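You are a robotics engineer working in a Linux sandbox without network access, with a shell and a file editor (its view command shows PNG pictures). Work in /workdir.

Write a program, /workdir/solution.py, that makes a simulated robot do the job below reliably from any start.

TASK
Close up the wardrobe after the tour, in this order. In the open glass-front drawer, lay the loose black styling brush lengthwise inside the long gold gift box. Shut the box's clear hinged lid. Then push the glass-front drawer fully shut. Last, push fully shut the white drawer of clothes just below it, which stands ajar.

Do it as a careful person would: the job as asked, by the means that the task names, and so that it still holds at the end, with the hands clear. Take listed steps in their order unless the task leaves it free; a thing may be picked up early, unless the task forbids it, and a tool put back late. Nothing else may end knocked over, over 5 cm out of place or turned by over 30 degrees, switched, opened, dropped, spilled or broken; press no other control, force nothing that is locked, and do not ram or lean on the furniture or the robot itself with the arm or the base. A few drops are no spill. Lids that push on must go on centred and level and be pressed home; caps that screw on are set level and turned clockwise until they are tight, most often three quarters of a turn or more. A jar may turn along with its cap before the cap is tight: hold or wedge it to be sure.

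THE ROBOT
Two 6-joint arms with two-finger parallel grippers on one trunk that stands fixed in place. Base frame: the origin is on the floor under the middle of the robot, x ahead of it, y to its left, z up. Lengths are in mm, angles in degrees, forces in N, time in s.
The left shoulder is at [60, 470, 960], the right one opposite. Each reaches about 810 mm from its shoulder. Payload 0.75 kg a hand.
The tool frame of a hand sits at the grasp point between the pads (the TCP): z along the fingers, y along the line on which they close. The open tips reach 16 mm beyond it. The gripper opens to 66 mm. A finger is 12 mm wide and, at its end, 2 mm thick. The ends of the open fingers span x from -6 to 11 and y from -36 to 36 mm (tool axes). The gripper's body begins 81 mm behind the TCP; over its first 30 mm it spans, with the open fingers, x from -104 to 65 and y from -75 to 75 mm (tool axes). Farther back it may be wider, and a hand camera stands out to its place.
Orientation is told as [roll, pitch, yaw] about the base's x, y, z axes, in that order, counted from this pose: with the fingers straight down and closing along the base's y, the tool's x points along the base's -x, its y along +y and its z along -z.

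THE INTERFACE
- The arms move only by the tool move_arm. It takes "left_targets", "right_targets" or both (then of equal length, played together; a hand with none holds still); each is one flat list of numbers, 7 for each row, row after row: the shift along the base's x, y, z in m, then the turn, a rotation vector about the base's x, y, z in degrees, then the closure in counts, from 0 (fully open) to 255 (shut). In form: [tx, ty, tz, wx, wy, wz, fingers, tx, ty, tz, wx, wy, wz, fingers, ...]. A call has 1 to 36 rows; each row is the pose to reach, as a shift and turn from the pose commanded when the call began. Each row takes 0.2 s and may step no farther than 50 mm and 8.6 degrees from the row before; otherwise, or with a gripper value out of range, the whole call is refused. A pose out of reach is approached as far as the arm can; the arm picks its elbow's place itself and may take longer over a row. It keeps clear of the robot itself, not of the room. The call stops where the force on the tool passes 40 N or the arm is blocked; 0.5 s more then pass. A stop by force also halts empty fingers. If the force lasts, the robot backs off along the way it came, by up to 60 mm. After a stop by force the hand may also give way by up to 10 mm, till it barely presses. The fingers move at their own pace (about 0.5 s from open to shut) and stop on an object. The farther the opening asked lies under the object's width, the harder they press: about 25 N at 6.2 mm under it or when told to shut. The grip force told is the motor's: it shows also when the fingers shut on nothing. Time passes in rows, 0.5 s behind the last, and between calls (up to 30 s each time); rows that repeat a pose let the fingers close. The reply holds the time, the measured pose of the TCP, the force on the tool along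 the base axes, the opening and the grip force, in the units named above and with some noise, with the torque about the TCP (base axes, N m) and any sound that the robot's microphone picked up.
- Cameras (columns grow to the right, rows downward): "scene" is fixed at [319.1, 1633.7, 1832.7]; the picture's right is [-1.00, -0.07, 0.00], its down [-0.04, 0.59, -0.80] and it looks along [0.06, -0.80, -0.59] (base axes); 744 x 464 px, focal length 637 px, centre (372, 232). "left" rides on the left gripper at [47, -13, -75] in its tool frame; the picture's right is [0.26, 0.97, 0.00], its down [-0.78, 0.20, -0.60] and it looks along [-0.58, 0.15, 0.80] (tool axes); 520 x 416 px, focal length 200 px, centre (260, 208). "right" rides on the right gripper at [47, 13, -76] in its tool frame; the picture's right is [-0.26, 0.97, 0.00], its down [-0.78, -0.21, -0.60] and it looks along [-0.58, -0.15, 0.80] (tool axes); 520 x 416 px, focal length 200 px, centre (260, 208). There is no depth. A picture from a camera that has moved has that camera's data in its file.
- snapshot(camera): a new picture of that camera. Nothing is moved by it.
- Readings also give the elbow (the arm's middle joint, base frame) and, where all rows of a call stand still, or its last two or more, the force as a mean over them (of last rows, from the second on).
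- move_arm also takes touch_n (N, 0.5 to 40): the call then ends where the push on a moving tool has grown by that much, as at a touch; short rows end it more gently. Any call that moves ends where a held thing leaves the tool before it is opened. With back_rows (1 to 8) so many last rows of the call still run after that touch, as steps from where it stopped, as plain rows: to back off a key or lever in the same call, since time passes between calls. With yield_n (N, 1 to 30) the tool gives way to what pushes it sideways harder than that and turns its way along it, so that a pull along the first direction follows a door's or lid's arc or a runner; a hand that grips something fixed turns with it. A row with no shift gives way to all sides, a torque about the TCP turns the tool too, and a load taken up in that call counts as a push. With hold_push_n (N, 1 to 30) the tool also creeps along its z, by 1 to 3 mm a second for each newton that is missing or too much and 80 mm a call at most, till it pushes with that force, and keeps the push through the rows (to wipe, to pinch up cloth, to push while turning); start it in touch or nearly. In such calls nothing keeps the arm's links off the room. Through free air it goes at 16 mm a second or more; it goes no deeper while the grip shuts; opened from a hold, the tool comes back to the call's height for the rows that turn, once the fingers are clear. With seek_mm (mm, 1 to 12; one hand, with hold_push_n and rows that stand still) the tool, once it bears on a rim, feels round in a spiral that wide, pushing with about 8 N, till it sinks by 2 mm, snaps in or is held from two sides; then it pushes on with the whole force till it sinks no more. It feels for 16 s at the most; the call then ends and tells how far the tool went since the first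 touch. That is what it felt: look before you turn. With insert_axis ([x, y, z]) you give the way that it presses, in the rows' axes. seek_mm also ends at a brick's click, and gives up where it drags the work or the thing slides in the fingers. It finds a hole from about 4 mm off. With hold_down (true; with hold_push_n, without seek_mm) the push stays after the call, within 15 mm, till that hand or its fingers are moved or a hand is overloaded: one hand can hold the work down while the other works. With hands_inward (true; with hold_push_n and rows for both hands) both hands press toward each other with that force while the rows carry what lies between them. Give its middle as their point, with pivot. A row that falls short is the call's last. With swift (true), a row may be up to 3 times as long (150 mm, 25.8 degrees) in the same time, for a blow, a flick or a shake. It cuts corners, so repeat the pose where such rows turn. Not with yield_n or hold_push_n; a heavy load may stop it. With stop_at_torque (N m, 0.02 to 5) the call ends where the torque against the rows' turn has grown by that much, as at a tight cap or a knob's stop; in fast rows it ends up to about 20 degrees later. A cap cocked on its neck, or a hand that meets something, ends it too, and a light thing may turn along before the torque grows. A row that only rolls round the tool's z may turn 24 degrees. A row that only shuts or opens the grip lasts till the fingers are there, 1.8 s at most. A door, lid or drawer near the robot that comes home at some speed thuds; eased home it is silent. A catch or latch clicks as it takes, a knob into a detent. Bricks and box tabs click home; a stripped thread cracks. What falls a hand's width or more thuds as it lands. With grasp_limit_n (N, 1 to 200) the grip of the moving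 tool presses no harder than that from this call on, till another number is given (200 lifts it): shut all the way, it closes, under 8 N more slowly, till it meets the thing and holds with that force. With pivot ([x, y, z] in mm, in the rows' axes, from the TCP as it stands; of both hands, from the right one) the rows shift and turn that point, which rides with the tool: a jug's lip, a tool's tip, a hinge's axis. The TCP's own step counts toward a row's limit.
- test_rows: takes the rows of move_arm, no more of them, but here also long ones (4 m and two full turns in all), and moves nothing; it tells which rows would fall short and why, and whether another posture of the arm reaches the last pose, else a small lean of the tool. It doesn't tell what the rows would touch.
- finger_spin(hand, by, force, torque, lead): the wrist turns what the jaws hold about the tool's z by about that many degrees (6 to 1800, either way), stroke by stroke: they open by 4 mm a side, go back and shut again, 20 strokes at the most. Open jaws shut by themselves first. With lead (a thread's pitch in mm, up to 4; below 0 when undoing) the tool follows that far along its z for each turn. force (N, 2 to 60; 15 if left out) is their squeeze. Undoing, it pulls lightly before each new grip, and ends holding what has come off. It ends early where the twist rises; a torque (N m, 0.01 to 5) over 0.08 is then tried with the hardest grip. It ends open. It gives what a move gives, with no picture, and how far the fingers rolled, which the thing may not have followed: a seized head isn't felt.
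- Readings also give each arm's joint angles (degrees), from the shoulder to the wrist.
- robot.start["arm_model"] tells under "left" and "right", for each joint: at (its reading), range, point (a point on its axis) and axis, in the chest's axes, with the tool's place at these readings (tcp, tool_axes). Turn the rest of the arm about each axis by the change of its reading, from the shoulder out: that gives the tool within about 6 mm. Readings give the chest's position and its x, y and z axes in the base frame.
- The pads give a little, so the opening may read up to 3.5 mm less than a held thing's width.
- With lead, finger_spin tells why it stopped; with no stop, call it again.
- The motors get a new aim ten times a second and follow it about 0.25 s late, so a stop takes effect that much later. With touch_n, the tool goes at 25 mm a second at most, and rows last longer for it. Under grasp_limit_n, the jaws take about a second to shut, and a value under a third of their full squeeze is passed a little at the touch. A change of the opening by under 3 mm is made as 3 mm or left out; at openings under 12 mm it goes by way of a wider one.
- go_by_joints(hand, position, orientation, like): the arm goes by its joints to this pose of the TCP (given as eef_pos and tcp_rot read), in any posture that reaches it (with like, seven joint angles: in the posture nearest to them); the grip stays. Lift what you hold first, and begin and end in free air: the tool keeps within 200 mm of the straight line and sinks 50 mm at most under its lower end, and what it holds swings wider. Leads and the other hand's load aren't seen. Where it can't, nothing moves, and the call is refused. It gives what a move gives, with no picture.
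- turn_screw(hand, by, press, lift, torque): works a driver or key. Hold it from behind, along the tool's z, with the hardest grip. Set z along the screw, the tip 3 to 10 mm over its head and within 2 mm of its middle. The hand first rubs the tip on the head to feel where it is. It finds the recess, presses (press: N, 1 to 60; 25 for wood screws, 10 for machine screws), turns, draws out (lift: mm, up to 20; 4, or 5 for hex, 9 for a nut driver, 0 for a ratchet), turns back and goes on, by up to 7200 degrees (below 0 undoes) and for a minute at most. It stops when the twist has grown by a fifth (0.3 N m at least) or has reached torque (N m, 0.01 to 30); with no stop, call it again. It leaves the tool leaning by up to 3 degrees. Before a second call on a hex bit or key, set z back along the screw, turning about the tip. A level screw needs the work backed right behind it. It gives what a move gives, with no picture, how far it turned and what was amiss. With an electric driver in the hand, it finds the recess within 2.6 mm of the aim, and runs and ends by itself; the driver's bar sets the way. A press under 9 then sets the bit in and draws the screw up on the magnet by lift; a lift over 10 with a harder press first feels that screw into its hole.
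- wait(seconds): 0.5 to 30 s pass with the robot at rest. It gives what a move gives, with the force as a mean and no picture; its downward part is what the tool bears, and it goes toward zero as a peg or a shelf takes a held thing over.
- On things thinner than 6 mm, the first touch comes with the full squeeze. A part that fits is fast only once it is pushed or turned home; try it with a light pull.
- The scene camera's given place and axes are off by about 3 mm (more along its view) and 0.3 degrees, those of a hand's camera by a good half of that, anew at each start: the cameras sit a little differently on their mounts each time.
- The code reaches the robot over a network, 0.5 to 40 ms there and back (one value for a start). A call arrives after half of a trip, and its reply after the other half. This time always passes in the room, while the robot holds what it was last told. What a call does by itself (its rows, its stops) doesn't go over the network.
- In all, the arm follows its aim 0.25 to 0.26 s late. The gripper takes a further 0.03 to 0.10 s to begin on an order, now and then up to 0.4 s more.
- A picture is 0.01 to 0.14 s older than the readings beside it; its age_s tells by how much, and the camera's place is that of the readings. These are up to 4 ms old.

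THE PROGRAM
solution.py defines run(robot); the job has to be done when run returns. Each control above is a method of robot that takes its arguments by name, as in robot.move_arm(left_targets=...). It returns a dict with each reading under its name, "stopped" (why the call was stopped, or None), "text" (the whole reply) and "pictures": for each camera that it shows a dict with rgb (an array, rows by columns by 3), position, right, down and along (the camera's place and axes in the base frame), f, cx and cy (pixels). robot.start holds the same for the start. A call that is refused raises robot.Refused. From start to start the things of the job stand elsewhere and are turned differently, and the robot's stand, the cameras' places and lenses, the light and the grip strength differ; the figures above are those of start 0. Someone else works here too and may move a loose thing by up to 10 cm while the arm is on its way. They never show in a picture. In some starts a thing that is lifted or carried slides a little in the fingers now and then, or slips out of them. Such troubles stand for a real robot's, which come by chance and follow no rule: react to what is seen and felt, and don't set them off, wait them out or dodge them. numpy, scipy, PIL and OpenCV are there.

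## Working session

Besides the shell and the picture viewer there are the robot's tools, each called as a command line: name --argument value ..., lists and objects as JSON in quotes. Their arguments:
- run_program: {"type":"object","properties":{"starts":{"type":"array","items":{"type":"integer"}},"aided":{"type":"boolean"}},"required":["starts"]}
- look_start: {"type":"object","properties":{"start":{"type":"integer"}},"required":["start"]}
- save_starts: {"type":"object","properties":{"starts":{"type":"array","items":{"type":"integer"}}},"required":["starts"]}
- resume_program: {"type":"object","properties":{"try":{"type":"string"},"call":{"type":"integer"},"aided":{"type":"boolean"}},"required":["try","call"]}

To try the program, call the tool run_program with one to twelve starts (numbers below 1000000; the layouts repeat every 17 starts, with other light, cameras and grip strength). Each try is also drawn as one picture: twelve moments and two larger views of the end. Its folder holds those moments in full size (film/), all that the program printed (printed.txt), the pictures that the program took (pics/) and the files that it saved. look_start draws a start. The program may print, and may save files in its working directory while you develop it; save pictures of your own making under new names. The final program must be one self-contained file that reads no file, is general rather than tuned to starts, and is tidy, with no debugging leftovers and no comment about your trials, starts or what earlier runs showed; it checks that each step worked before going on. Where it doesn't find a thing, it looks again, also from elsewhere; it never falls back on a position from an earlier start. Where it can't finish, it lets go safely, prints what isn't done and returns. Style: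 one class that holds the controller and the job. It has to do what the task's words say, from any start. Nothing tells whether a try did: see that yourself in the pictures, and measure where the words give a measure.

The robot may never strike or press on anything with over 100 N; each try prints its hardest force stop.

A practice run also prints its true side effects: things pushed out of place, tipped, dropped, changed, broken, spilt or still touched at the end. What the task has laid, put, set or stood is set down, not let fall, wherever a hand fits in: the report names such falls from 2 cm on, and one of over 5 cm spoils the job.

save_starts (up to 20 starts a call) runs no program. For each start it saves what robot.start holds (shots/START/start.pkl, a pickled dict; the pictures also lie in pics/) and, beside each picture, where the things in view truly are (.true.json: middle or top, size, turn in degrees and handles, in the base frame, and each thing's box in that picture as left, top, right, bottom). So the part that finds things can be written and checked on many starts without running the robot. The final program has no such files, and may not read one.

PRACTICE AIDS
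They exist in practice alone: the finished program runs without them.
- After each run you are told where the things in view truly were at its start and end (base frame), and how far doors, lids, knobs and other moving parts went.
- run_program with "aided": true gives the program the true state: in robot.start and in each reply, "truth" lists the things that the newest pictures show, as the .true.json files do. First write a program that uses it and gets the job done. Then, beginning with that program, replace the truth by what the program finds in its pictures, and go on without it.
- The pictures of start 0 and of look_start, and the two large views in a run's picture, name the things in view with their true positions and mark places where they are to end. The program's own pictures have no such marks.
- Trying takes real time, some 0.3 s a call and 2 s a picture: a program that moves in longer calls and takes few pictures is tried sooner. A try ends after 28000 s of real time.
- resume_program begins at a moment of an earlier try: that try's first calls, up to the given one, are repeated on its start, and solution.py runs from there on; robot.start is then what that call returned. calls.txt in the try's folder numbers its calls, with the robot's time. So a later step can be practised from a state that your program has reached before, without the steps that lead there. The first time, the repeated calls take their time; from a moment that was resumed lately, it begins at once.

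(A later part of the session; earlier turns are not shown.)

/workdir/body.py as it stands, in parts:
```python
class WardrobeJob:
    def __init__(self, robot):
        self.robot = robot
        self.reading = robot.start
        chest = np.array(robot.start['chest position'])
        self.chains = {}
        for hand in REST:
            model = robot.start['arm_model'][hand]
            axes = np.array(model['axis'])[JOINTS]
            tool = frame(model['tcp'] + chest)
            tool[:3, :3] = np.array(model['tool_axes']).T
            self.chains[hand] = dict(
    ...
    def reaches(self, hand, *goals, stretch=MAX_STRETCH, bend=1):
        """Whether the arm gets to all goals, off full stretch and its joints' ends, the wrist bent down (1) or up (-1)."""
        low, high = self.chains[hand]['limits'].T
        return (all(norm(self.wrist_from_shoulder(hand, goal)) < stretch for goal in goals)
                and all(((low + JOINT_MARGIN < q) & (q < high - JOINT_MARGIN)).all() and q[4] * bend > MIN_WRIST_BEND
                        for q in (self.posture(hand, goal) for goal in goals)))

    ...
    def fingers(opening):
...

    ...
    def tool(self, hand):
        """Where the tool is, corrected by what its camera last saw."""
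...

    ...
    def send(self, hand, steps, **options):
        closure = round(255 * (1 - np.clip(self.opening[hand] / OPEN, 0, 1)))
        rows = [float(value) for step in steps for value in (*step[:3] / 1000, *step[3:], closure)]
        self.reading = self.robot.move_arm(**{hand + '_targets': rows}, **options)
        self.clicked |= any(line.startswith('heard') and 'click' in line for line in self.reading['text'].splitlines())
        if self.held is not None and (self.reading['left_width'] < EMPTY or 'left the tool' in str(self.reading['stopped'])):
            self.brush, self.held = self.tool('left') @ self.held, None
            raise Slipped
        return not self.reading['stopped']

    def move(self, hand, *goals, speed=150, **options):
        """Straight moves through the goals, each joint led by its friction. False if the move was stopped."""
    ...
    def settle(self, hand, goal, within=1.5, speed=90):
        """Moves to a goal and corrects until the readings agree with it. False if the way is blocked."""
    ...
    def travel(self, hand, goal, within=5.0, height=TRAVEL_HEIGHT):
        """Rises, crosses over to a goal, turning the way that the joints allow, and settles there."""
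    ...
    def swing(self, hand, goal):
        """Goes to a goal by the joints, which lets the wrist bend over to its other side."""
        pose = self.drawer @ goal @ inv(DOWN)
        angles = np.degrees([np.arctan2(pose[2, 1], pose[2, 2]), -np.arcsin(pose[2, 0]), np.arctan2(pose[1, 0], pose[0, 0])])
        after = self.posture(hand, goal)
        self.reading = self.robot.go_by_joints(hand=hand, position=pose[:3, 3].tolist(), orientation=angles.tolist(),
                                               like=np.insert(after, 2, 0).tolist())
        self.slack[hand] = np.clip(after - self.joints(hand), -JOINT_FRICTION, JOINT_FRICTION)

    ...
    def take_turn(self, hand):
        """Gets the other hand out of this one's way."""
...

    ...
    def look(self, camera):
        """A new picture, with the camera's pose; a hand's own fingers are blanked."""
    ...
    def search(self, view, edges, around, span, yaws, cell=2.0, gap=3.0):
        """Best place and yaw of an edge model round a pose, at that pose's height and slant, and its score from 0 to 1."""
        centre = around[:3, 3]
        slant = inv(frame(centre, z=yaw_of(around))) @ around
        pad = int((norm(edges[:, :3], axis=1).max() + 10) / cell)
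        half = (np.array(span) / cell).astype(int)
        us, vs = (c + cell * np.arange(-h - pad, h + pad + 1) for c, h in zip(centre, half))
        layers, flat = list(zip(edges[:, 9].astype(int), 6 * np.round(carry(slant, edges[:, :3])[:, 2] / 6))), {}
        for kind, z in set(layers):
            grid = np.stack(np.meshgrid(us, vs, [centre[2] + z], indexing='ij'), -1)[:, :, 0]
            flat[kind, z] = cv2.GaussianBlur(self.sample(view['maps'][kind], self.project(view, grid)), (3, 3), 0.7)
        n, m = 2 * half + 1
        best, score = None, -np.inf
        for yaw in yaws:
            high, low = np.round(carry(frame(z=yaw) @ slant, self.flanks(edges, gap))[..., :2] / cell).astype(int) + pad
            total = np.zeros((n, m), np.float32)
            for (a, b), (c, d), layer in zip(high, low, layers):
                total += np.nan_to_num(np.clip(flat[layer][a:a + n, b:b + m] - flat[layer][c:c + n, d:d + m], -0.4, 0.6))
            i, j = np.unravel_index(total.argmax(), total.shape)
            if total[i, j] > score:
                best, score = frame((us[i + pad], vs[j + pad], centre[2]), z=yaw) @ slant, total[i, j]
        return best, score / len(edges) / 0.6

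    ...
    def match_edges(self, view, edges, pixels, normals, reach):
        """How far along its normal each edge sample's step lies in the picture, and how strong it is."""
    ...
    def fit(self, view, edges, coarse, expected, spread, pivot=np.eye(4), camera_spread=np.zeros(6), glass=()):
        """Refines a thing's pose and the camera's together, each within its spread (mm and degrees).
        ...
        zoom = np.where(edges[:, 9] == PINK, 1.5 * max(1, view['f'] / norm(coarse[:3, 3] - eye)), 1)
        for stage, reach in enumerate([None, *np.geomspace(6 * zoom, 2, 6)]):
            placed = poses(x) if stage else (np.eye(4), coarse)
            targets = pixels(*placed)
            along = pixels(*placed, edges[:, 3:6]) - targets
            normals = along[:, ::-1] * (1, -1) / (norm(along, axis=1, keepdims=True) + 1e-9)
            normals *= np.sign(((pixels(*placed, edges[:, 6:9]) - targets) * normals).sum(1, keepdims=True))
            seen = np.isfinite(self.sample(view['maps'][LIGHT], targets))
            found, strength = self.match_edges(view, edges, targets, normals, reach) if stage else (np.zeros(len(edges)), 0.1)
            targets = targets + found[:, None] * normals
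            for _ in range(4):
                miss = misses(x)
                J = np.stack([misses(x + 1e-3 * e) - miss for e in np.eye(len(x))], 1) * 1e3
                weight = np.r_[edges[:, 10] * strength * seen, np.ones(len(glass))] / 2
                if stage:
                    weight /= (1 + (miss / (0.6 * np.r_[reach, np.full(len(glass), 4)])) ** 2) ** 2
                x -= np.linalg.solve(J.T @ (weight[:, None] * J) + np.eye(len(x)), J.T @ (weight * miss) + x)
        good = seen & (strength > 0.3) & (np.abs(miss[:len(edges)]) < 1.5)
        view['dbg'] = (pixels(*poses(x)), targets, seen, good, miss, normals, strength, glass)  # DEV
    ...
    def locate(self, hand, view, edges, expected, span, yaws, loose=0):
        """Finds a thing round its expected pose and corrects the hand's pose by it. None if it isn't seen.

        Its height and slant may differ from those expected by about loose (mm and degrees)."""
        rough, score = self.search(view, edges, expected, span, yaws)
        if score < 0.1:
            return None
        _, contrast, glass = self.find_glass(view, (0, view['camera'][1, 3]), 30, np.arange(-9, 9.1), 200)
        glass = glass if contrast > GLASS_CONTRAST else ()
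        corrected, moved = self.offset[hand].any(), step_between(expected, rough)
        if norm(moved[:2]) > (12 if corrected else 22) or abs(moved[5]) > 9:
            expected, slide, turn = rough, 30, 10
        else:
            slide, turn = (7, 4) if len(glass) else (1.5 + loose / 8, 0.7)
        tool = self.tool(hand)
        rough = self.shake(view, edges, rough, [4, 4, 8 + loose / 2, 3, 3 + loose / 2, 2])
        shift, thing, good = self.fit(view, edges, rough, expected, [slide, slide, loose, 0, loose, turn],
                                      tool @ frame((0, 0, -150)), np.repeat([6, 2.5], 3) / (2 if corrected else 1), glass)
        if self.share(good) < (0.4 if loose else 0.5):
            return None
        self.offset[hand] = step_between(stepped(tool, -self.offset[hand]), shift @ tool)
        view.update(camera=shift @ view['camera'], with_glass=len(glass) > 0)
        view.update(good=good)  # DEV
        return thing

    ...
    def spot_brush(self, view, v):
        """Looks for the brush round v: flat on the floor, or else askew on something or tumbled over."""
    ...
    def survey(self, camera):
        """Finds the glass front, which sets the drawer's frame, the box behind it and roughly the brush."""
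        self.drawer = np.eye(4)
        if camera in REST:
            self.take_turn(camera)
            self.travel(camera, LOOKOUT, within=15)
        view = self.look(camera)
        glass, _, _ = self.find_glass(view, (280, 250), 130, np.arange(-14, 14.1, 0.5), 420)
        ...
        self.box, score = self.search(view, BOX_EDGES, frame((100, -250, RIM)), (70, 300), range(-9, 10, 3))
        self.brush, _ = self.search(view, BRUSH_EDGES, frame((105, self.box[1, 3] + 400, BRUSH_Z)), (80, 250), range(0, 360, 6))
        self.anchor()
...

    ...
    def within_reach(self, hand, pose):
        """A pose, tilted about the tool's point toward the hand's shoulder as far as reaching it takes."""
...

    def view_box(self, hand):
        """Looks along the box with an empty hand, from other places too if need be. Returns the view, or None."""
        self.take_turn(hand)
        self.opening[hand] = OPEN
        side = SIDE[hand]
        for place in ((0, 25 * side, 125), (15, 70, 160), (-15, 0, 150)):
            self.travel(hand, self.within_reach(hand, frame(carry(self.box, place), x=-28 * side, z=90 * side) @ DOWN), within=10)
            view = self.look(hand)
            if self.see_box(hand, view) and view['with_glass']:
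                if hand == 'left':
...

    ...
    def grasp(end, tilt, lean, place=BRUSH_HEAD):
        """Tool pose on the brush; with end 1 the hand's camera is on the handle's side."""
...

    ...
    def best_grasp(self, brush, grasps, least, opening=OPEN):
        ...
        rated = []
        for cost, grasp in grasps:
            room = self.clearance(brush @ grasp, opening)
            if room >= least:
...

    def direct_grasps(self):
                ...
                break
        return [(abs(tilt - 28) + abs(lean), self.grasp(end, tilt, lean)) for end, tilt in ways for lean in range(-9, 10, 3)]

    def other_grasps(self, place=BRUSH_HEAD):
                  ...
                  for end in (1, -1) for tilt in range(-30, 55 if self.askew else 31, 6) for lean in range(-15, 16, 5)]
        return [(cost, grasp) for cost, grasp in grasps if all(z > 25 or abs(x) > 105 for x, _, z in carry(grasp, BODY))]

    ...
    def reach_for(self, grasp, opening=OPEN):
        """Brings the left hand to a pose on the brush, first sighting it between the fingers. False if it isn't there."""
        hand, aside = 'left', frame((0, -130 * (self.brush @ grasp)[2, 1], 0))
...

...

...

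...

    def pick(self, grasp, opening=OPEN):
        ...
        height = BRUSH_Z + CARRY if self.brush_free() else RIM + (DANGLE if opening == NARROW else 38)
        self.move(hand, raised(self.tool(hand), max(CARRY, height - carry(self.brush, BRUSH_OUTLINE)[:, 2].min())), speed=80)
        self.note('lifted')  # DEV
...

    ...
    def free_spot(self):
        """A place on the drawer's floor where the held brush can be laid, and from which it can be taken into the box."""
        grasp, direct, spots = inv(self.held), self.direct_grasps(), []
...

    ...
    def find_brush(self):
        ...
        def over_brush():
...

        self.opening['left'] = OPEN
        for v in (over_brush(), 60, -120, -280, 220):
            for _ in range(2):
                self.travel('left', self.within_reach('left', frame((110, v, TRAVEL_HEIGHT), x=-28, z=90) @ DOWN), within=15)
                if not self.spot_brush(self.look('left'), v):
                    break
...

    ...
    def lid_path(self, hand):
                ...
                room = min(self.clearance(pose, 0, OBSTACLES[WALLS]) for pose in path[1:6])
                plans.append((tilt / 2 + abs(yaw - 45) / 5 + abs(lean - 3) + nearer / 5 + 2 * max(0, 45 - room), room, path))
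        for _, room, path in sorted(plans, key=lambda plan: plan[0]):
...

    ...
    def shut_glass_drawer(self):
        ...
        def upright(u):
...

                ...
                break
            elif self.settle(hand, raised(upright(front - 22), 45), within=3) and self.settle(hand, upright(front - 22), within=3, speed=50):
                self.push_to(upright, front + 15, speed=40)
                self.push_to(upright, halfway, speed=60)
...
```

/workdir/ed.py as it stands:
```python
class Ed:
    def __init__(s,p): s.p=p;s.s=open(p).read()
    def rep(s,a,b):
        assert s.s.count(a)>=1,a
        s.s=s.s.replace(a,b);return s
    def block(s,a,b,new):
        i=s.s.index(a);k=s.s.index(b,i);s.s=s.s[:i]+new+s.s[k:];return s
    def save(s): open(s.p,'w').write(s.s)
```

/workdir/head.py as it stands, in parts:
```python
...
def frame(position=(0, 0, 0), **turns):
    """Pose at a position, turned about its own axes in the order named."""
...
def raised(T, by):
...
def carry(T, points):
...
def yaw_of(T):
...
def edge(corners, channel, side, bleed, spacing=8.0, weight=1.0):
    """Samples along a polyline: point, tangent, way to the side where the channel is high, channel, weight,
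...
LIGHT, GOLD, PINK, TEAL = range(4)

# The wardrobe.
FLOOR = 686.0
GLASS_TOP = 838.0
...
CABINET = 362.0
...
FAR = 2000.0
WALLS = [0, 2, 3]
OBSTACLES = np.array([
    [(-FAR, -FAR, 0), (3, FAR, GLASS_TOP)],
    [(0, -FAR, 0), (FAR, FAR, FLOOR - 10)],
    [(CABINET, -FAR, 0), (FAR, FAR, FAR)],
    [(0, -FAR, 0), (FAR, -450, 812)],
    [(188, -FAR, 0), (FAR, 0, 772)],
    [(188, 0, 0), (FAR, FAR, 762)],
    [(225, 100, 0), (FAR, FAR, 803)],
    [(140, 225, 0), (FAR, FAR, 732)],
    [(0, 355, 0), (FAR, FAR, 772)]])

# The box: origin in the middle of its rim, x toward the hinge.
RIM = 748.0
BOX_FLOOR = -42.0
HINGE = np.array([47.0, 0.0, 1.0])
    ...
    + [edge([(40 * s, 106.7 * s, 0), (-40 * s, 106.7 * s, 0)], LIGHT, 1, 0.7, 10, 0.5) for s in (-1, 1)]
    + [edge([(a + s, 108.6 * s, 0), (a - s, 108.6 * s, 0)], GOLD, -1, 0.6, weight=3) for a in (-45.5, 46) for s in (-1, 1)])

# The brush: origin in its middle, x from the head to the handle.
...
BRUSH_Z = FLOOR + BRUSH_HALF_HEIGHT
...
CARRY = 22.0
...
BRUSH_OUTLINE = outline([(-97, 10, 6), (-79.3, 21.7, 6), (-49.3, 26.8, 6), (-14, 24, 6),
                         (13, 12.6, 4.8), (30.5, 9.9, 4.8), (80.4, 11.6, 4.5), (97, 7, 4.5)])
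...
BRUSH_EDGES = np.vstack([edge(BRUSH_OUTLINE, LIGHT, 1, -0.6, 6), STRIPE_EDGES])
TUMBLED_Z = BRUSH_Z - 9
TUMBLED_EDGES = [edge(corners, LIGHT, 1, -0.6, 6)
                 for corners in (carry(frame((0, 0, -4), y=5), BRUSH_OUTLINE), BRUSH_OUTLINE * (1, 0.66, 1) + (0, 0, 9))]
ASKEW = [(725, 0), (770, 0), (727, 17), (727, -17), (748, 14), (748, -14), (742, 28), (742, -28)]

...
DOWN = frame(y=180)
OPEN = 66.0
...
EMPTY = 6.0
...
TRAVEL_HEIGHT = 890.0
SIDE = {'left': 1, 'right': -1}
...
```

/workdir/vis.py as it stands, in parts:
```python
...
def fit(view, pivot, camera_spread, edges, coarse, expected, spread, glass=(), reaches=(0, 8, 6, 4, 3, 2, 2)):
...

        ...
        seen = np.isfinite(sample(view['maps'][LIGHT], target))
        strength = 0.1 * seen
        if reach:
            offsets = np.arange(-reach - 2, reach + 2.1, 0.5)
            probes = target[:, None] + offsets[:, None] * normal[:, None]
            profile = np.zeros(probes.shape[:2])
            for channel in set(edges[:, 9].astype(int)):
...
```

```bash
cd /workdir && python - <<'EOF'
from ed import Ed
e=Ed('head.py')
e.rep("GOLD, -1, 0.6, weight=3) for a in (-45.5, 46)","GOLD, -1, 0.6, weight=3)\n       for a in (-45.5, 46)")
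e.rep("""TUMBLED_EDGES = [edge(corners, LIGHT, 1, -0.6, 6)
                 for corners in (carry(frame((0, 0, -4), y=5), BRUSH_OUTLINE), BRUSH_OUTLINE * (1, 0.66, 1) + (0, 0, 9))]""",
"""ON_BACK = carry(frame((0, 0, -4), y=5), BRUSH_OUTLINE)
ON_SIDE = BRUSH_OUTLINE * (1, 0.66, 1) + (0, 0, 9)
TUMBLED_EDGES = [edge(corners, LIGHT, 1, -0.6, 6) for corners in (ON_BACK, ON_SIDE)]""")
e.rep("# The wardrobe.\n","# The wardrobe. Blocks are given by their least and greatest corners.\n")
e.rep("ASKEW = [(725, 0), (770, 0), (727, 17), (727, -17), (748, 14), (748, -14), (742, 28), (742, -28)]",
      "ASKEW = [(725, 0), (770, 0), (727, 17), (727, -17), (748, 14), (748, -14), (742, 28), (742, -28)]  # height, pitch")
e.block("OBSTACLES = np.array([","\n\n# The box","""OBSTACLES = np.array([
    [(-FAR, -FAR, 0), (3, FAR, GLASS_TOP)],  # glass front
    [(0, -FAR, 0), (FAR, FAR, FLOOR - 10)],  # drawer's floor
    [(CABINET, -FAR, 0), (FAR, FAR, FAR)],  # cabinet
    [(0, -FAR, 0), (FAR, -450, 812)],  # drawer's side
    [(188, -FAR, 0), (FAR, 0, 772)],  # from here on, the drawer's stored contents
    [(188, 0, 0), (FAR, FAR, 762)],
    [(225, 100, 0), (FAR, FAR, 803)],
    [(140, 225, 0), (FAR, FAR, 732)],
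    [(0, 355, 0), (FAR, FAR, 772)]])""")
e.save()
e=Ed('body.py')
e.rep('"""Whether the arm gets to all goals, off full stretch and its joints\' ends, the wrist bent down (1) or up (-1)."""','"""Whether the arm gets to all goals with room to spare, the wrist bent down (1) or up (-1)."""')
e.rep("""        if self.held is not None and (self.reading['left_width'] < EMPTY or 'left the tool' in str(self.reading['stopped'])):""",
"""        empty = self.reading['left_width'] < EMPTY or 'left the tool' in str(self.reading['stopped'])
        if self.held is not None and empty:""")
e.rep("""        angles = np.degrees([np.arctan2(pose[2, 1], pose[2, 2]), -np.arcsin(pose[2, 0]), np.arctan2(pose[1, 0], pose[0, 0])])""",
"""        angles = np.r_[np.degrees([np.arctan2(pose[2, 1], pose[2, 2]), -np.arcsin(pose[2, 0])]), yaw_of(pose)]""")
e.rep("round a pose, at that pose's height and slant, and its score from 0 to 1.","round a pose, at its height and slant, with a score from 0 to 1.")
e.rep("""                total += np.nan_to_num(np.clip(flat[layer][a:a + n, b:b + m] - flat[layer][c:c + n, d:d + m], -0.4, 0.6))""",
"""                contrast = flat[layer][a:a + n, b:b + m] - flat[layer][c:c + n, d:d + m]
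                total += np.nan_to_num(np.clip(contrast, -0.4, 0.6))""")
e.rep("""            found, strength = self.match_edges(view, edges, targets, normals, reach) if stage else (np.zeros(len(edges)), 0.1)
            targets = targets + found[:, None] * normals
""","""            strength = 0.1
            if stage:
                found, strength = self.match_edges(view, edges, targets, normals, reach)
                targets = targets + found[:, None] * normals
""")
e.rep("""        shift, thing, good = self.fit(view, edges, rough, expected, [slide, slide, loose, 0, loose, turn],
                                      tool @ frame((0, 0, -150)), np.repeat([6, 2.5], 3) / (2 if corrected else 1), glass)""",
"""        play = np.repeat([6, 2.5], 3) / (2 if corrected else 1)
        shift, thing, good = self.fit(view, edges, rough, expected, [slide, slide, loose, 0, loose, turn],
                                      tool @ frame((0, 0, -150)), play, glass)""")
e.rep("""        self.brush, _ = self.search(view, BRUSH_EDGES, frame((105, self.box[1, 3] + 400, BRUSH_Z)), (80, 250), range(0, 360, 6))""",
"""        beside_box = frame((105, self.box[1, 3] + 400, BRUSH_Z))
        self.brush, _ = self.search(view, BRUSH_EDGES, beside_box, (80, 250), range(0, 360, 6))""")
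e.rep("""            self.travel(hand, self.within_reach(hand, frame(carry(self.box, place), x=-28 * side, z=90 * side) @ DOWN), within=10)
            view = self.look(hand)
""","""            view = self.look_from(hand, carry(self.box, place))
""")
e.rep("""        self.take_turn(hand)
        self.opening[hand] = OPEN
        side = SIDE[hand]
        for place in ((0, 25 * side, 125),""","""        self.take_turn(hand)
        for place in ((0, 25 * SIDE[hand], 125),""")
e.rep("    def view_box(self, hand):",'''    def look_from(self, hand, place):
        """Takes the open hand to a place over the drawer and looks down along the glass."""
        self.opening[hand] = OPEN
        pose = frame(place, x=-28 * SIDE[hand], z=90 * SIDE[hand]) @ DOWN
        self.travel(hand, self.within_reach(hand, pose), within=12)
        return self.look(hand)

    def view_box(self, hand):''')
e.rep("""                self.travel('left', self.within_reach('left', frame((110, v, TRAVEL_HEIGHT), x=-28, z=90) @ DOWN), within=15)
                if not self.spot_brush(self.look('left'), v):""","""                if not self.spot_brush(self.look_from('left', (110, v, TRAVEL_HEIGHT)), v):""")
e.rep("""        self.opening['left'] = OPEN
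        for v in (over_brush()""","""        for v in (over_brush()""")
e.rep("self.grasp(end, tilt, lean)) for end, tilt in ways for lean","self.grasp(end, tilt, lean))\n                for end, tilt in ways for lean")
e.rep("for cost, grasp in grasps if all(z > 25","for cost, grasp in grasps\n                if all(z > 25")
e.rep("Brings the left hand to a pose on the brush, first sighting it between the fingers. False if it isn't there.","Takes the left hand to a pose on the brush, sighting it between the fingers. False if it isn't there.")
e.rep("""        self.move(hand, raised(self.tool(hand), max(CARRY, height - carry(self.brush, BRUSH_OUTLINE)[:, 2].min())), speed=80)""",
"""        lift = max(CARRY, height - carry(self.brush, BRUSH_OUTLINE)[:, 2].min())
        self.move(hand, raised(self.tool(hand), lift), speed=80)""")
e.rep("A place on the drawer's floor where the held brush can be laid, and from which it can be taken into the box.","A place in the drawer where the held brush can be laid, and from which it can be taken into the box.")
e.rep("""                plans.append((tilt / 2 + abs(yaw - 45) / 5 + abs(lean - 3) + nearer / 5 + 2 * max(0, 45 - room), room, path))""",
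"""                cost = tilt / 2 + abs(yaw - 45) / 5 + abs(lean - 3) + nearer / 5 + 2 * max(0, 45 - room)
                plans.append((cost, room, path))""")
e.rep("""within=3) and self.settle(hand, upright(front - 22), within=3, speed=50):""","""within=3)
                  and self.settle(hand, upright(front - 22), within=3, speed=50)):""")
e.rep("elif self.settle(hand, raised(upright(front - 22), 45)","elif (self.settle(hand, raised(upright(front - 22), 45)")
e.rep("class WardrobeJob:\n",'class WardrobeJob:\n    """The controller of both arms, their eyes, and the job\'s steps."""\n\n')
e.save()
EOF
cat > final.sh <<'EOF'
cat head.py body.py | grep -v '# DEV$' > solution.py
EOF
sh final.sh; awk 'length>120' solution.py; grep -n "note\|dbg\|DEV\|open(\|truth" solution.py; python - <<'EOF'
import ast,re
s=open('/workdir/solution.py').read();t=ast.parse(s)
names={n.name for n in ast.walk(t) if isinstance(n,(ast.FunctionDef,ast.ClassDef))}|{n.id for n in ast.walk(t) if isinstance(n,ast.Name) and isinstance(n.ctx,ast.Store)}|{n.attr for n in ast.walk(t) if isinstance(n,ast.Attribute) and isinstance(n.ctx,ast.Store)}
print([n for n in names if len(re.findall(r'\b%s\b'%n,s))<2])
for f in ast.walk(t):
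    if isinstance(f,ast.FunctionDef):
        st={n.id for n in ast.walk(f) if isinstance(n,ast.Name) and isinstance(n.ctx,ast.Store)}|{a.arg for a in f.args.args};ld={n.id for n in ast.walk(f) if isinstance(n,ast.Name) and isinstance(n.ctx,ast.Load)}
        if st-ld-{'_'}: print(f.name,st-ld)
exec(s);print(len(s.splitlines()))
EOF
```

```text
['__init__']
1165
```

```bash
cd /workdir && cp solution.py final_v1.py && cp body.py body_v6.py && cp head.py head_v6.py
```

```text
(no output)
```

run_program --starts '[1000,1001,1002,1003,1004,1005,1006,1007,1008,1009]'

```text
start 1000: the program ran to its end; ended at 182 s after 141 calls; force stops 4, the hardest at 40 N; side effects: none; picture: runs/048_start1000/film.png
truly, at the start (base frame, mm): styling brush middle [337.0, 179.0, 705.0], turned -102.0 degrees; gift box middle [288.0, -149.0, 717.0], turned -89.0 degrees; gift box lid middle [351.0, -150.0, 794.0], turned to 110.0 degrees (shut 0.0, open 130.0); glass-front drawer middle [504.0, 187.0, 709.0], slid to 360.0 (shut 0.0, open 420.0); mascara tube middle [289.0, -21.0, 694.0], turned -88.0 degrees; headphones middle [550.0, -158.0, 722.0], turned -89.0 degrees; battery case middle [463.0, 51.0, 728.0], turned -88.0 degrees; microphone case middle [505.0, 397.0, 781.0], turned -85.0 degrees; rolled belt middle [668.0, 58.0, 899.0], turned -89.0 degrees
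truly, at the end (base frame, mm): styling brush middle [678.0, -145.0, 725.0], turned -89.0 degrees; gift box middle [675.0, -146.0, 717.0], turned -89.0 degrees; gift box lid middle [674.0, -147.0, 749.0], turned to -0.0 degrees (shut 0.0, open 130.0); glass-front drawer middle [864.0, 190.0, 709.0], slid to 0.0 (shut 0.0, open 420.0); sweater drawer middle [826.0, 190.0, 523.0], slid to 0.0 (shut 0.0, open 420.0); filter wallet middle [644.0, 561.0, 689.0], turned -89.0 degrees; rolled socks middle [765.0, 459.0, 905.0], turned -74.0 degrees; power bank middle [742.0, 606.0, 728.0], turned -89.0 degrees; rolled socks middle [766.0, 349.0, 905.0], turned -67.0 degrees; rolled socks middle [767.0, 239.0, 905.0], turned -60.0 degrees; striped top middle [822.0, 397.0, 595.0], its own corners (two of the hem, then the upper outer ends) [[594.0, 634.0, 583.0], [601.0, 143.0, 607.0], [1040.0, 232.0, 586.0], [1035.0, 564.0, 587.0]], the middle of its top edge [1018.0, 398.0, 586.0], 90% lying open; microphone case middle [865.0, 400.0, 781.0], turned -85.0 degrees
truly, parts that move: gift box lid turns from 0 (shut) to 130 (open) degrees: 110 at the start, -0 to 130 on the way, -0 at the end; glass-front drawer slides from 0 (shut) to 420 (open) mm: 360 at the start, -0 to 360 on the way, 0 at the end; sock drawer slides from 0 (shut) to 420 (open) mm: 0 at the start, 0 to 0 on the way, 0 at the end; sweater drawer slides from 0 (shut) to 420 (open) mm: 90 at the start, -0 to 90 on the way, 0 at the end

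start 1001: the program ran to its end; ended at 138 s after 79 calls; force stops 0; side effects: none; picture: runs/048_start1001/film.png
truly, at the start (base frame, mm): styling brush middle [324.0, 340.0, 705.0], turned -87.0 degrees; gift box middle [341.0, -52.0, 717.0], turned -85.0 degrees; gift box lid middle [405.0, -48.0, 794.0], turned to 110.0 degrees (shut 0.0, open 130.0); glass-front drawer middle [529.0, 300.0, 709.0], slid to 360.0 (shut 0.0, open 420.0); mascara tube middle [332.0, 75.0, 694.0], turned -84.0 degrees; microphone case middle [512.0, 510.0, 781.0], turned -81.0 degrees; battery case middle [499.0, 162.0, 728.0], turned -84.0 degrees; headphones middle [604.0, -39.0, 722.0], turned -85.0 degrees
truly, at the end (base frame, mm): styling brush middle [343.0, -54.0, 730.0], turned -100.0 degrees; gift box middle [352.0, -46.0, 717.0], turned -88.0 degrees; gift box lid middle [353.0, -47.0, 761.0], turned to 14.1 degrees (shut 0.0, open 130.0); glass-front drawer middle [539.0, 301.0, 709.0], slid to 349.6 (shut 0.0, open 420.0); mascara tube middle [342.0, 76.0, 694.0], turned -84.0 degrees; headphones middle [614.0, -38.0, 722.0], turned -85.0 degrees; battery case middle [510.0, 163.0, 728.0], turned -84.0 degrees; microphone case middle [522.0, 510.0, 781.0], turned -81.0 degrees; memory card case middle [391.0, 568.0, 708.0], turned -85.0 degrees; filter wallet middle [289.0, 652.0, 689.0], turned -85.0 degrees; power bank middle [382.0, 705.0, 728.0], turned -85.0 degrees; ring light case middle [592.0, 522.0, 723.0], turned -85.0 degrees
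truly, parts that move: gift box lid turns from 0 (shut) to 130 (open) degrees: 110 at the start, 12.3 to 130 on the way, 14.1 at the end; glass-front drawer slides from 0 (shut) to 420 (open) mm: 360 at the start, 349.6 to 360 on the way, 349.6 at the end
Stopped: the lid did not click shut. Not done: shutting the box's lid, shutting the glass-front drawer, shutting the white drawer.

start 1002: the program ran to its end; ended at 148 s after 97 calls; force stops 8, the hardest at 43 N; side effects: none; picture: runs/048_start1002/film.png
truly, at the start (base frame, mm): styling brush middle [367.0, 327.0, 705.0], turned -108.0 degrees; gift box middle [373.0, -63.0, 717.0], turned -84.0 degrees; gift box lid middle [436.0, -58.0, 794.0], turned to 110.0 degrees (shut 0.0, open 130.0); glass-front drawer middle [558.0, 291.0, 709.0], slid to 360.0 (shut 0.0, open 420.0); mascara tube middle [363.0, 64.0, 694.0], turned -83.0 degrees; headphones middle [635.0, -48.0, 722.0], turned -84.0 degrees; battery case middle [530.0, 153.0, 728.0], turned -83.0 degrees; microphone case middle [539.0, 500.0, 781.0], turned -80.0 degrees
truly, at the end (base frame, mm): styling brush middle [756.0, -16.0, 725.0], turned -88.0 degrees; gift box middle [753.0, -19.0, 717.0], turned -89.0 degrees; gift box lid middle [753.0, -20.0, 749.0], turned to -0.0 degrees (shut 0.0, open 130.0); glass-front drawer middle [916.0, 328.0, 709.0], slid to -0.0 (shut 0.0, open 420.0); sweater drawer middle [878.0, 324.0, 523.0], slid to 0.0 (shut 0.0, open 420.0); filter wallet middle [663.0, 677.0, 689.0], turned -84.0 degrees; memory card case middle [766.0, 594.0, 708.0], turned -84.0 degrees; power bank middle [756.0, 731.0, 728.0], turned -84.0 degrees; striped top middle [855.0,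 530.0, 595.0], its own corners (two of the hem, then the upper outer ends) [[606.0, 744.0, 583.0], [658.0, 256.0, 607.0], [1087.0, 386.0, 586.0], [1052.0, 716.0, 586.0]], the middle of its top edge [1050.0, 549.0, 586.0], 90% lying open; microphone case middle [897.0, 537.0, 781.0], turned -80.0 degrees; sock drawer middle [878.0, 324.0, 912.0], slid to 0.0 (shut 0.0, open 420.0)
truly, parts that move: gift box lid turns from 0 (shut) to 130 (open) degrees: 110 at the start, -0 to 130 on the way, -0 at the end; glass-front drawer slides from 0 (shut) to 420 (open) mm: 360 at the start, -0 to 360 on the way, -0 at the end; sock drawer slides from 0 (shut) to 420 (open) mm: 0 at the start, 0 to 0 on the way, 0 at the end; sweater drawer slides from 0 (shut) to 420 (open) mm: 0 at the start, 0 to 0 on the way, 0 at the end

start 1003: the program ran to its end; ended at 140 s after 104 calls; force stops 4, the hardest at 51 N; side effects: none; picture: runs/048_start1003/film.png
truly, at the start (base frame, mm): styling brush middle [409.0, 519.0, 705.0], turned -105.0 degrees; gift box middle [347.0, 149.0, 717.0], turned -95.0 degrees; gift box lid middle [410.0, 142.0, 794.0], turned to 110.0 degrees (shut 0.0, open 130.0); glass-front drawer middle [596.0, 461.0, 709.0], slid to 360.0 (shut 0.0, open 420.0); sweater drawer middle [827.0, 440.0, 523.0], slid to 90.0 (shut 0.0, open 420.0); battery case middle [542.0, 330.0, 728.0], turned -94.0 degrees; mascara tube middle [361.0, 276.0, 694.0], turned -94.0 degrees; headphones middle [607.0, 114.0, 722.0], turned -95.0 degrees; microphone case middle [618.0, 670.0, 781.0], turned -91.0 degrees
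truly, at the end (base frame, mm): styling brush middle [729.0, 112.0, 725.0], turned -96.0 degrees; gift box middle [727.0, 115.0, 717.0], turned -95.0 degrees; gift box lid middle [726.0, 114.0, 749.0], turned to -0.0 degrees (shut 0.0, open 130.0); glass-front drawer middle [955.0, 428.0, 709.0], slid to -0.0 (shut 0.0, open 420.0); sweater drawer middle [916.0, 432.0, 523.0], slid to 0.0 (shut 0.0, open 420.0); mascara tube middle [719.0, 243.0, 694.0], turned -94.0 degrees; rolled socks middle [862.0, 487.0, 905.0], turned -66.0 degrees; rolled belt middle [876.0, 304.0, 899.0], turned -85.0 degrees; rolled socks middle [873.0, 596.0, 905.0], turned -73.0 degrees; sock drawer middle [916.0, 432.0, 912.0], slid to 0.0 (shut 0.0, open 420.0); battery case middle [900.0, 298.0, 728.0], turned -94.0 degrees; wristwatch middle [808.0, 110.0, 885.0], turned -5.0 degrees; patterned scarf middle [802.0, 205.0, 613.0], its own corners (two of the hem, then the upper outer ends) [[700.0, 352.0, 628.0], [668.0, 80.0, 627.0], [916.0, 46.0, 610.0], [947.0, 306.0, 603.0]], the middle of its top edge [921.0, 165.0, 609.0], 33% lying open; rolled socks middle [883.0, 706.0, 905.0], turned -80.0 degrees; shoe wax lid middle [670.0, -510.0, 867.0], turned -95.0 degrees; tin of shoe wax middle [670.0, -510.0, 860.0], turned -95.0 degrees
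truly, parts that move: gift box lid turns from 0 (shut) to 130 (open) degrees: 110 at the start, -0 to 130 on the way, -0 at the end; glass-front drawer slides from 0 (shut) to 420 (open) mm: 360 at the start, -0 to 360.1 on the way, -0 at the end; sweater drawer slides from 0 (shut) to 420 (open) mm: 90 at the start, -0 to 90 on the way, 0 at the end; sock drawer slides from 0 (shut) to 420 (open) mm: 0 at the start, 0 to 0 on the way, 0 at the end; loungewear drawer slides from 0 (shut) to 420 (open) mm: 0 at the start, 0 to 0 on the way, 0 at the end

start 1004: the program ran to its end; ended at 146 s after 98 calls; force stops 4, the hardest at 54 N; side effects: none; picture: runs/048_start1004/film.png
truly, at the start (base frame, mm): styling brush middle [316.0, 295.0, 705.0], turned -104.0 degrees; gift box middle [340.0, -89.0, 717.0], turned -85.0 degrees; gift box lid middle [403.0, -84.0, 794.0], turned to 110.0 degrees (shut 0.0, open 130.0); glass-front drawer middle [529.0, 263.0, 709.0], slid to 360.0 (shut 0.0, open 420.0); mascara tube middle [331.0, 39.0, 694.0], turned -84.0 degrees; battery case middle [499.0, 125.0, 728.0], turned -84.0 degrees; headphones middle [602.0, -76.0, 722.0], turned -85.0 degrees; rolled socks middle [677.0, 327.0, 905.0], turned -84.0 degrees; rolled belt middle [703.0, 148.0, 899.0], turned -85.0 degrees; microphone case middle [513.0, 473.0, 781.0], turned -81.0 degrees; rolled socks middle [667.0, 437.0, 905.0], turned -91.0 degrees
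truly, at the end (base frame, mm): styling brush middle [729.0, -54.0, 725.0], turned -87.0 degrees; gift box middle [721.0, -51.0, 717.0], turned -85.0 degrees; gift box lid middle [720.0, -53.0, 749.0], turned to -0.0 degrees (shut 0.0, open 130.0); glass-front drawer middle [887.0, 296.0, 709.0], slid to -0.0 (shut 0.0, open 420.0); sweater drawer middle [849.0, 292.0, 523.0], slid to 0.0 (shut 0.0, open 420.0); rolled socks middle [657.0, 546.0, 905.0], turned -98.0 degrees; rolled socks middle [667.0, 437.0, 905.0], turned -91.0 degrees; rolled socks middle [677.0, 327.0, 905.0], turned -84.0 degrees; filter wallet middle [638.0, 648.0, 689.0], turned -85.0 degrees; memory card case middle [740.0, 564.0, 708.0], turned -85.0 degrees; power bank middle [732.0, 700.0, 728.0], turned -85.0 degrees; rolled belt middle [703.0, 148.0, 899.0], turned -85.0 degrees; microphone case middle [871.0, 505.0, 781.0], turned -81.0 degrees
truly, parts that move: gift box lid turns from 0 (shut) to 130 (open) degrees: 110 at the start, -0 to 130 on the way, -0 at the end; glass-front drawer slides from 0 (shut) to 420 (open) mm: 360 at the start, -0 to 360 on the way, -0 at the end; sock drawer slides from 0 (shut) to 420 (open) mm: 0 at the start, 0 to 0 on the way, 0 at the end; sweater drawer slides from 0 (shut) to 420 (open) mm: 90 at the start, -0 to 90 on the way, 0 at the end

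start 1005: the program ran to its end; ended at 192 s after 129 calls; force stops 4, the hardest at 43 N; side effects: none; picture: runs/048_start1005/film.png
truly, at the start (base frame, mm): styling brush middle [335.0, 258.0, 705.0], turned 132.0 degrees; gift box middle [356.0, -124.0, 717.0], turned -85.0 degrees; gift box lid middle [419.0, -119.0, 794.0], turned to 110.0 degrees (shut 0.0, open 130.0); glass-front drawer middle [544.0, 228.0, 709.0], slid to 360.0 (shut 0.0, open 420.0); mascara tube middle [346.0, 3.0, 694.0], turned -84.0 degrees; microphone case middle [528.0, 437.0, 781.0], turned -81.0 degrees; battery case middle [514.0, 90.0, 728.0], turned -84.0 degrees; headphones middle [618.0, -112.0, 722.0], turned -85.0 degrees; memory card case middle [397.0, 496.0, 708.0], turned -85.0 degrees; ring light case middle [597.0, 449.0, 723.0], turned -85.0 degrees; rolled socks middle [801.0, 302.0, 905.0], turned -56.0 degrees; camera middle [675.0, 140.0, 730.0], turned -75.0 degrees
truly, at the end (base frame, mm): styling brush middle [742.0, -89.0, 725.0], turned -84.0 degrees; gift box middle [736.0, -90.0, 717.0], turned -84.0 degrees; gift box lid middle [735.0, -92.0, 749.0], turned to -0.0 degrees (shut 0.0, open 130.0); glass-front drawer middle [903.0, 261.0, 709.0], slid to 0.0 (shut 0.0, open 420.0); sweater drawer middle [865.0, 257.0, 523.0], slid to 0.0 (shut 0.0, open 420.0); filter wallet middle [653.0, 613.0, 689.0], turned -85.0 degrees; memory card case middle [756.0, 528.0, 708.0], turned -85.0 degrees; power bank middle [747.0, 665.0, 728.0], turned -85.0 degrees; rolled socks middle [801.0, 302.0, 905.0], turned -56.0 degrees; striped top middle [844.0, 464.0, 595.0], its own corners (two of the hem, then the upper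 outer ends) [[598.0, 681.0, 583.0], [644.0, 192.0, 607.0], [1075.0, 317.0, 586.0], [1043.0, 648.0, 586.0]], the middle of its top edge [1039.0, 481.0, 586.0], 90% lying open; microphone case middle [886.0, 470.0, 781.0], turned -81.0 degrees
truly, parts that move: gift box lid turns from 0 (shut) to 130 (open) degrees: 110 at the start, -0 to 130 on the way, -0 at the end; glass-front drawer slides from 0 (shut) to 420 (open) mm: 360 at the start, -0 to 360 on the way, 0 at the end; sock drawer slides from 0 (shut) to 420 (open) mm: 0 at the start, 0 to 0 on the way, 0 at the end; sweater drawer slides from 0 (shut) to 420 (open) mm: 90 at the start, -0 to 90 on the way, 0 at the end

start 1006: the program ran to its end; ended at 179 s after 113 calls; force stops 5, the hardest at 40 N; side effects: none; picture: runs/048_start1006/film.png
truly, at the start (base frame, mm): styling brush middle [359.0, 314.0, 705.0], turned 109.0 degrees; gift box middle [322.0, -130.0, 717.0], turned -88.0 degrees; gift box lid middle [385.0, -129.0, 794.0], turned to 110.0 degrees (shut 0.0, open 130.0); glass-front drawer middle [528.0, 212.0, 709.0], slid to 360.0 (shut 0.0, open 420.0); mascara tube middle [319.0, -2.0, 694.0], turned -87.0 degrees; headphones middle [585.0, -131.0, 722.0], turned -88.0 degrees; battery case middle [491.0, 76.0, 728.0], turned -87.0 degrees
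truly, at the end (base frame, mm): styling brush middle [707.0, -116.0, 725.0], turned -90.0 degrees; gift box middle [702.0, -113.0, 717.0], turned -89.0 degrees; gift box lid middle [701.0, -114.0, 749.0], turned to -0.0 degrees (shut 0.0, open 130.0); glass-front drawer middle [887.0, 227.0, 709.0], slid to 0.0 (shut 0.0, open 420.0); sweater drawer middle [849.0, 225.0, 523.0], slid to 0.0 (shut 0.0, open 420.0); filter wallet middle [656.0, 591.0, 689.0], turned -88.0 degrees; memory card case middle [754.0, 502.0, 708.0], turned -88.0 degrees; rolled socks middle [784.0, 383.0, 905.0], turned -66.0 degrees; power bank middle [752.0, 639.0, 728.0], turned -88.0 degrees; rolled socks middle [788.0, 273.0, 905.0], turned -59.0 degrees; striped top middle [839.0, 433.0, 595.0], its own corners (two of the hem, then the upper outer ends) [[604.0, 662.0, 583.0], [626.0, 171.0, 607.0], [1062.0, 274.0, 586.0], [1046.0, 607.0, 587.0]], the middle of its top edge [1035.0, 440.0, 586.0], 90% lying open; microphone case middle [882.0, 437.0, 781.0], turned -84.0 degrees
truly, parts that move: gift box lid turns from 0 (shut) to 130 (open) degrees: 110 at the start, -0 to 130 on the way, -0 at the end; glass-front drawer slides from 0 (shut) to 420 (open) mm: 360 at the start, -0 to 360 on the way, 0 at the end; sock drawer slides from 0 (shut) to 420 (open) mm: 0 at the start, 0 to 0 on the way, 0 at the end; sweater drawer slides from 0 (shut) to 420 (open) mm: 90 at the start, -0 to 90 on the way, 0 at the end

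start 1007: the program ran to its end; ended at 158 s after 94 calls; force stops 4, the hardest at 40 N; side effects: none; picture: runs/048_start1007/film.png
truly, at the start (base frame, mm): styling brush middle [372.0, 362.0, 705.0], turned -79.0 degrees; gift box middle [315.0, -35.0, 717.0], turned -94.0 degrees; gift box lid middle [378.0, -40.0, 794.0], turned to 110.0 degrees (shut 0.0, open 130.0); glass-front drawer middle [556.0, 284.0, 709.0], slid to 360.0 (shut 0.0, open 420.0); mascara tube middle [326.0, 92.0, 694.0], turned -93.0 degrees; battery case middle [505.0, 152.0, 728.0], turned -93.0 degrees; headphones middle [576.0, -63.0, 722.0], turned -94.0 degrees
truly, at the end (base frame, mm): styling brush middle [701.0, -58.0, 725.0], turned 87.0 degrees; gift box middle [701.0, -59.0, 717.0], turned -93.0 degrees; gift box lid middle [700.0, -61.0, 749.0], turned to -0.0 degrees (shut 0.0, open 130.0); glass-front drawer middle [915.0, 260.0, 709.0], slid to 0.0 (shut 0.0, open 420.0); sweater drawer middle [877.0, 263.0, 523.0], slid to 0.0 (shut 0.0, open 420.0); filter wallet middle [723.0, 647.0, 689.0], turned -94.0 degrees; memory card case middle [811.0, 548.0, 708.0], turned -94.0 degrees; sock drawer middle [877.0, 263.0, 912.0], slid to 0.0 (shut 0.0, open 420.0); power bank middle [824.0, 684.0, 728.0], turned -94.0 degrees; striped top middle [889.0, 470.0, 595.0], its own corners (two of the hem, then the upper outer ends) [[678.0, 723.0, 583.0], [649.0, 232.0, 607.0], [1094.0, 289.0, 586.0], [1113.0, 621.0, 586.0]], the middle of its top edge [1084.0, 457.0, 586.0], 90% lying open; mascara tube middle [685.0, 69.0, 694.0], turned -93.0 degrees
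truly, parts that move: gift box lid turns from 0 (shut) to 130 (open) degrees: 110 at the start, -0 to 130 on the way, -0 at the end; glass-front drawer slides from 0 (shut) to 420 (open) mm: 360 at the start, -0 to 360 on the way, 0 at the end; sock drawer slides from 0 (shut) to 420 (open) mm: 0 at the start, 0 to 0 on the way, 0 at the end; sweater drawer slides from 0 (shut) to 420 (open) mm: 0 at the start, 0 to 0 on the way, 0 at the end

start 1008: the program ran to its end; ended at 158 s after 109 calls; force stops 6, the hardest at 40 N; side effects: none; picture: runs/048_start1008/film.png
truly, at the start (base frame, mm): styling brush middle [375.0, 210.0, 705.0], turned -89.0 degrees; gift box middle [329.0, -141.0, 717.0], turned -87.0 degrees; gift box lid middle [392.0, -139.0, 794.0], turned to 110.0 degrees (shut 0.0, open 130.0); glass-front drawer middle [533.0, 203.0, 709.0], slid to 360.0 (shut 0.0, open 420.0); mascara tube middle [325.0, -13.0, 694.0], turned -86.0 degrees; battery case middle [497.0, 66.0, 728.0], turned -86.0 degrees; headphones middle [591.0, -140.0, 722.0], turned -87.0 degrees; microphone case middle [526.0, 413.0, 781.0], turned -83.0 degrees
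truly, at the end (base frame, mm): styling brush middle [722.0, -125.0, 725.0], turned -89.0 degrees; gift box middle [718.0, -123.0, 717.0], turned -88.0 degrees; gift box lid middle [717.0, -124.0, 749.0], turned to -0.0 degrees (shut 0.0, open 130.0); glass-front drawer middle [892.0, 219.0, 709.0], slid to 0.0 (shut 0.0, open 420.0); sweater drawer middle [854.0, 217.0, 523.0], slid to 0.0 (shut 0.0, open 420.0); filter wallet middle [659.0, 582.0, 689.0], turned -87.0 degrees; memory card case middle [758.0, 493.0, 708.0], turned -87.0 degrees; power bank middle [755.0, 630.0, 728.0], turned -87.0 degrees; striped top middle [843.0, 425.0, 595.0], its own corners (two of the hem, then the upper outer ends) [[606.0, 653.0, 583.0], [631.0, 162.0, 607.0], [1066.0, 267.0, 586.0], [1049.0, 600.0, 586.0]], the middle of its top edge [1038.0, 433.0, 586.0], 90% lying open; microphone case middle [886.0, 429.0, 781.0], turned -83.0 degrees
truly, parts that move: gift box lid turns from 0 (shut) to 130 (open) degrees: 110 at the start, -0 to 130 on the way, -0 at the end; glass-front drawer slides from 0 (shut) to 420 (open) mm: 360 at the start, -0 to 360 on the way, 0 at the end; sock drawer slides from 0 (shut) to 420 (open) mm: 0 at the start, 0 to 0 on the way, 0 at the end; sweater drawer slides from 0 (shut) to 420 (open) mm: 90 at the start, -0 to 90 on the way, 0 at the end

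start 1009: the program ran to its end; ended at 160 s after 96 calls; force stops 4, the hardest at 42 N; side effects: none; picture: runs/048_start1009/film.png
truly, at the start (base frame, mm): styling brush middle [353.0, 288.0, 705.0], turned 67.0 degrees; gift box middle [332.0, -125.0, 717.0], turned -88.0 degrees; gift box lid middle [395.0, -123.0, 794.0], turned to 110.0 degrees (shut 0.0, open 130.0); glass-front drawer middle [538.0, 217.0, 709.0], slid to 360.0 (shut 0.0, open 420.0); rolled socks middle [689.0, 273.0, 905.0], turned -87.0 degrees; mascara tube middle [329.0, 3.0, 694.0], turned -87.0 degrees; microphone case middle [533.0, 427.0, 781.0], turned -84.0 degrees; rolled socks middle [685.0, 383.0, 905.0], turned -94.0 degrees; battery case middle [501.0, 81.0, 728.0], turned -87.0 degrees; headphones middle [594.0, -126.0, 722.0], turned -88.0 degrees; rolled belt middle [706.0, 93.0, 899.0], turned -88.0 degrees; rolled socks middle [681.0, 493.0, 905.0], turned -101.0 degrees; memory card case middle [405.0, 492.0, 708.0], turned -88.0 degrees; ring light case middle [603.0, 435.0, 723.0], turned -88.0 degrees; camera middle [665.0, 122.0, 730.0], turned -78.0 degrees
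truly, at the end (base frame, mm): styling brush middle [718.0, -107.0, 725.0], turned -88.0 degrees; gift box middle [716.0, -109.0, 717.0], turned -88.0 degrees; gift box lid middle [715.0, -111.0, 749.0], turned to -0.0 degrees (shut 0.0, open 130.0); glass-front drawer middle [898.0, 231.0, 709.0], slid to -0.0 (shut 0.0, open 420.0); sweater drawer middle [860.0, 229.0, 523.0], slid to 0.0 (shut 0.0, open 420.0); rolled socks middle [681.0, 493.0, 905.0], turned -101.0 degrees; rolled socks middle [676.0, 603.0, 905.0], turned -108.0 degrees; rolled socks middle [685.0, 383.0, 905.0], turned -94.0 degrees; filter wallet middle [668.0, 595.0, 689.0], turned -88.0 degrees; rolled socks middle [689.0, 273.0, 905.0], turned -87.0 degrees; power bank middle [764.0, 643.0, 728.0], turned -88.0 degrees; striped top middle [850.0, 437.0, 595.0], its own corners (two of the hem, then the upper outer ends) [[615.0, 667.0, 583.0], [636.0, 176.0, 607.0], [1073.0, 278.0, 586.0], [1058.0, 610.0, 587.0]], the middle of its top edge [1046.0, 444.0, 586.0], 90% lying open; microphone case middle [893.0, 441.0, 781.0], turned -84.0 degrees
truly, parts that move: gift box lid turns from 0 (shut) to 130 (open) degrees: 110 at the start, -0 to 130 on the way, -0 at the end; glass-front drawer slides from 0 (shut) to 420 (open) mm: 360 at the start, -0 to 360 on the way, -0 at the end; sock drawer slides from 0 (shut) to 420 (open) mm: 0 at the start, 0 to 0 on the way, 0 at the end; sweater drawer slides from 0 (shut) to 420 (open) mm: 90 at the start, -0 to 90 on the way, 0 at the end
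```

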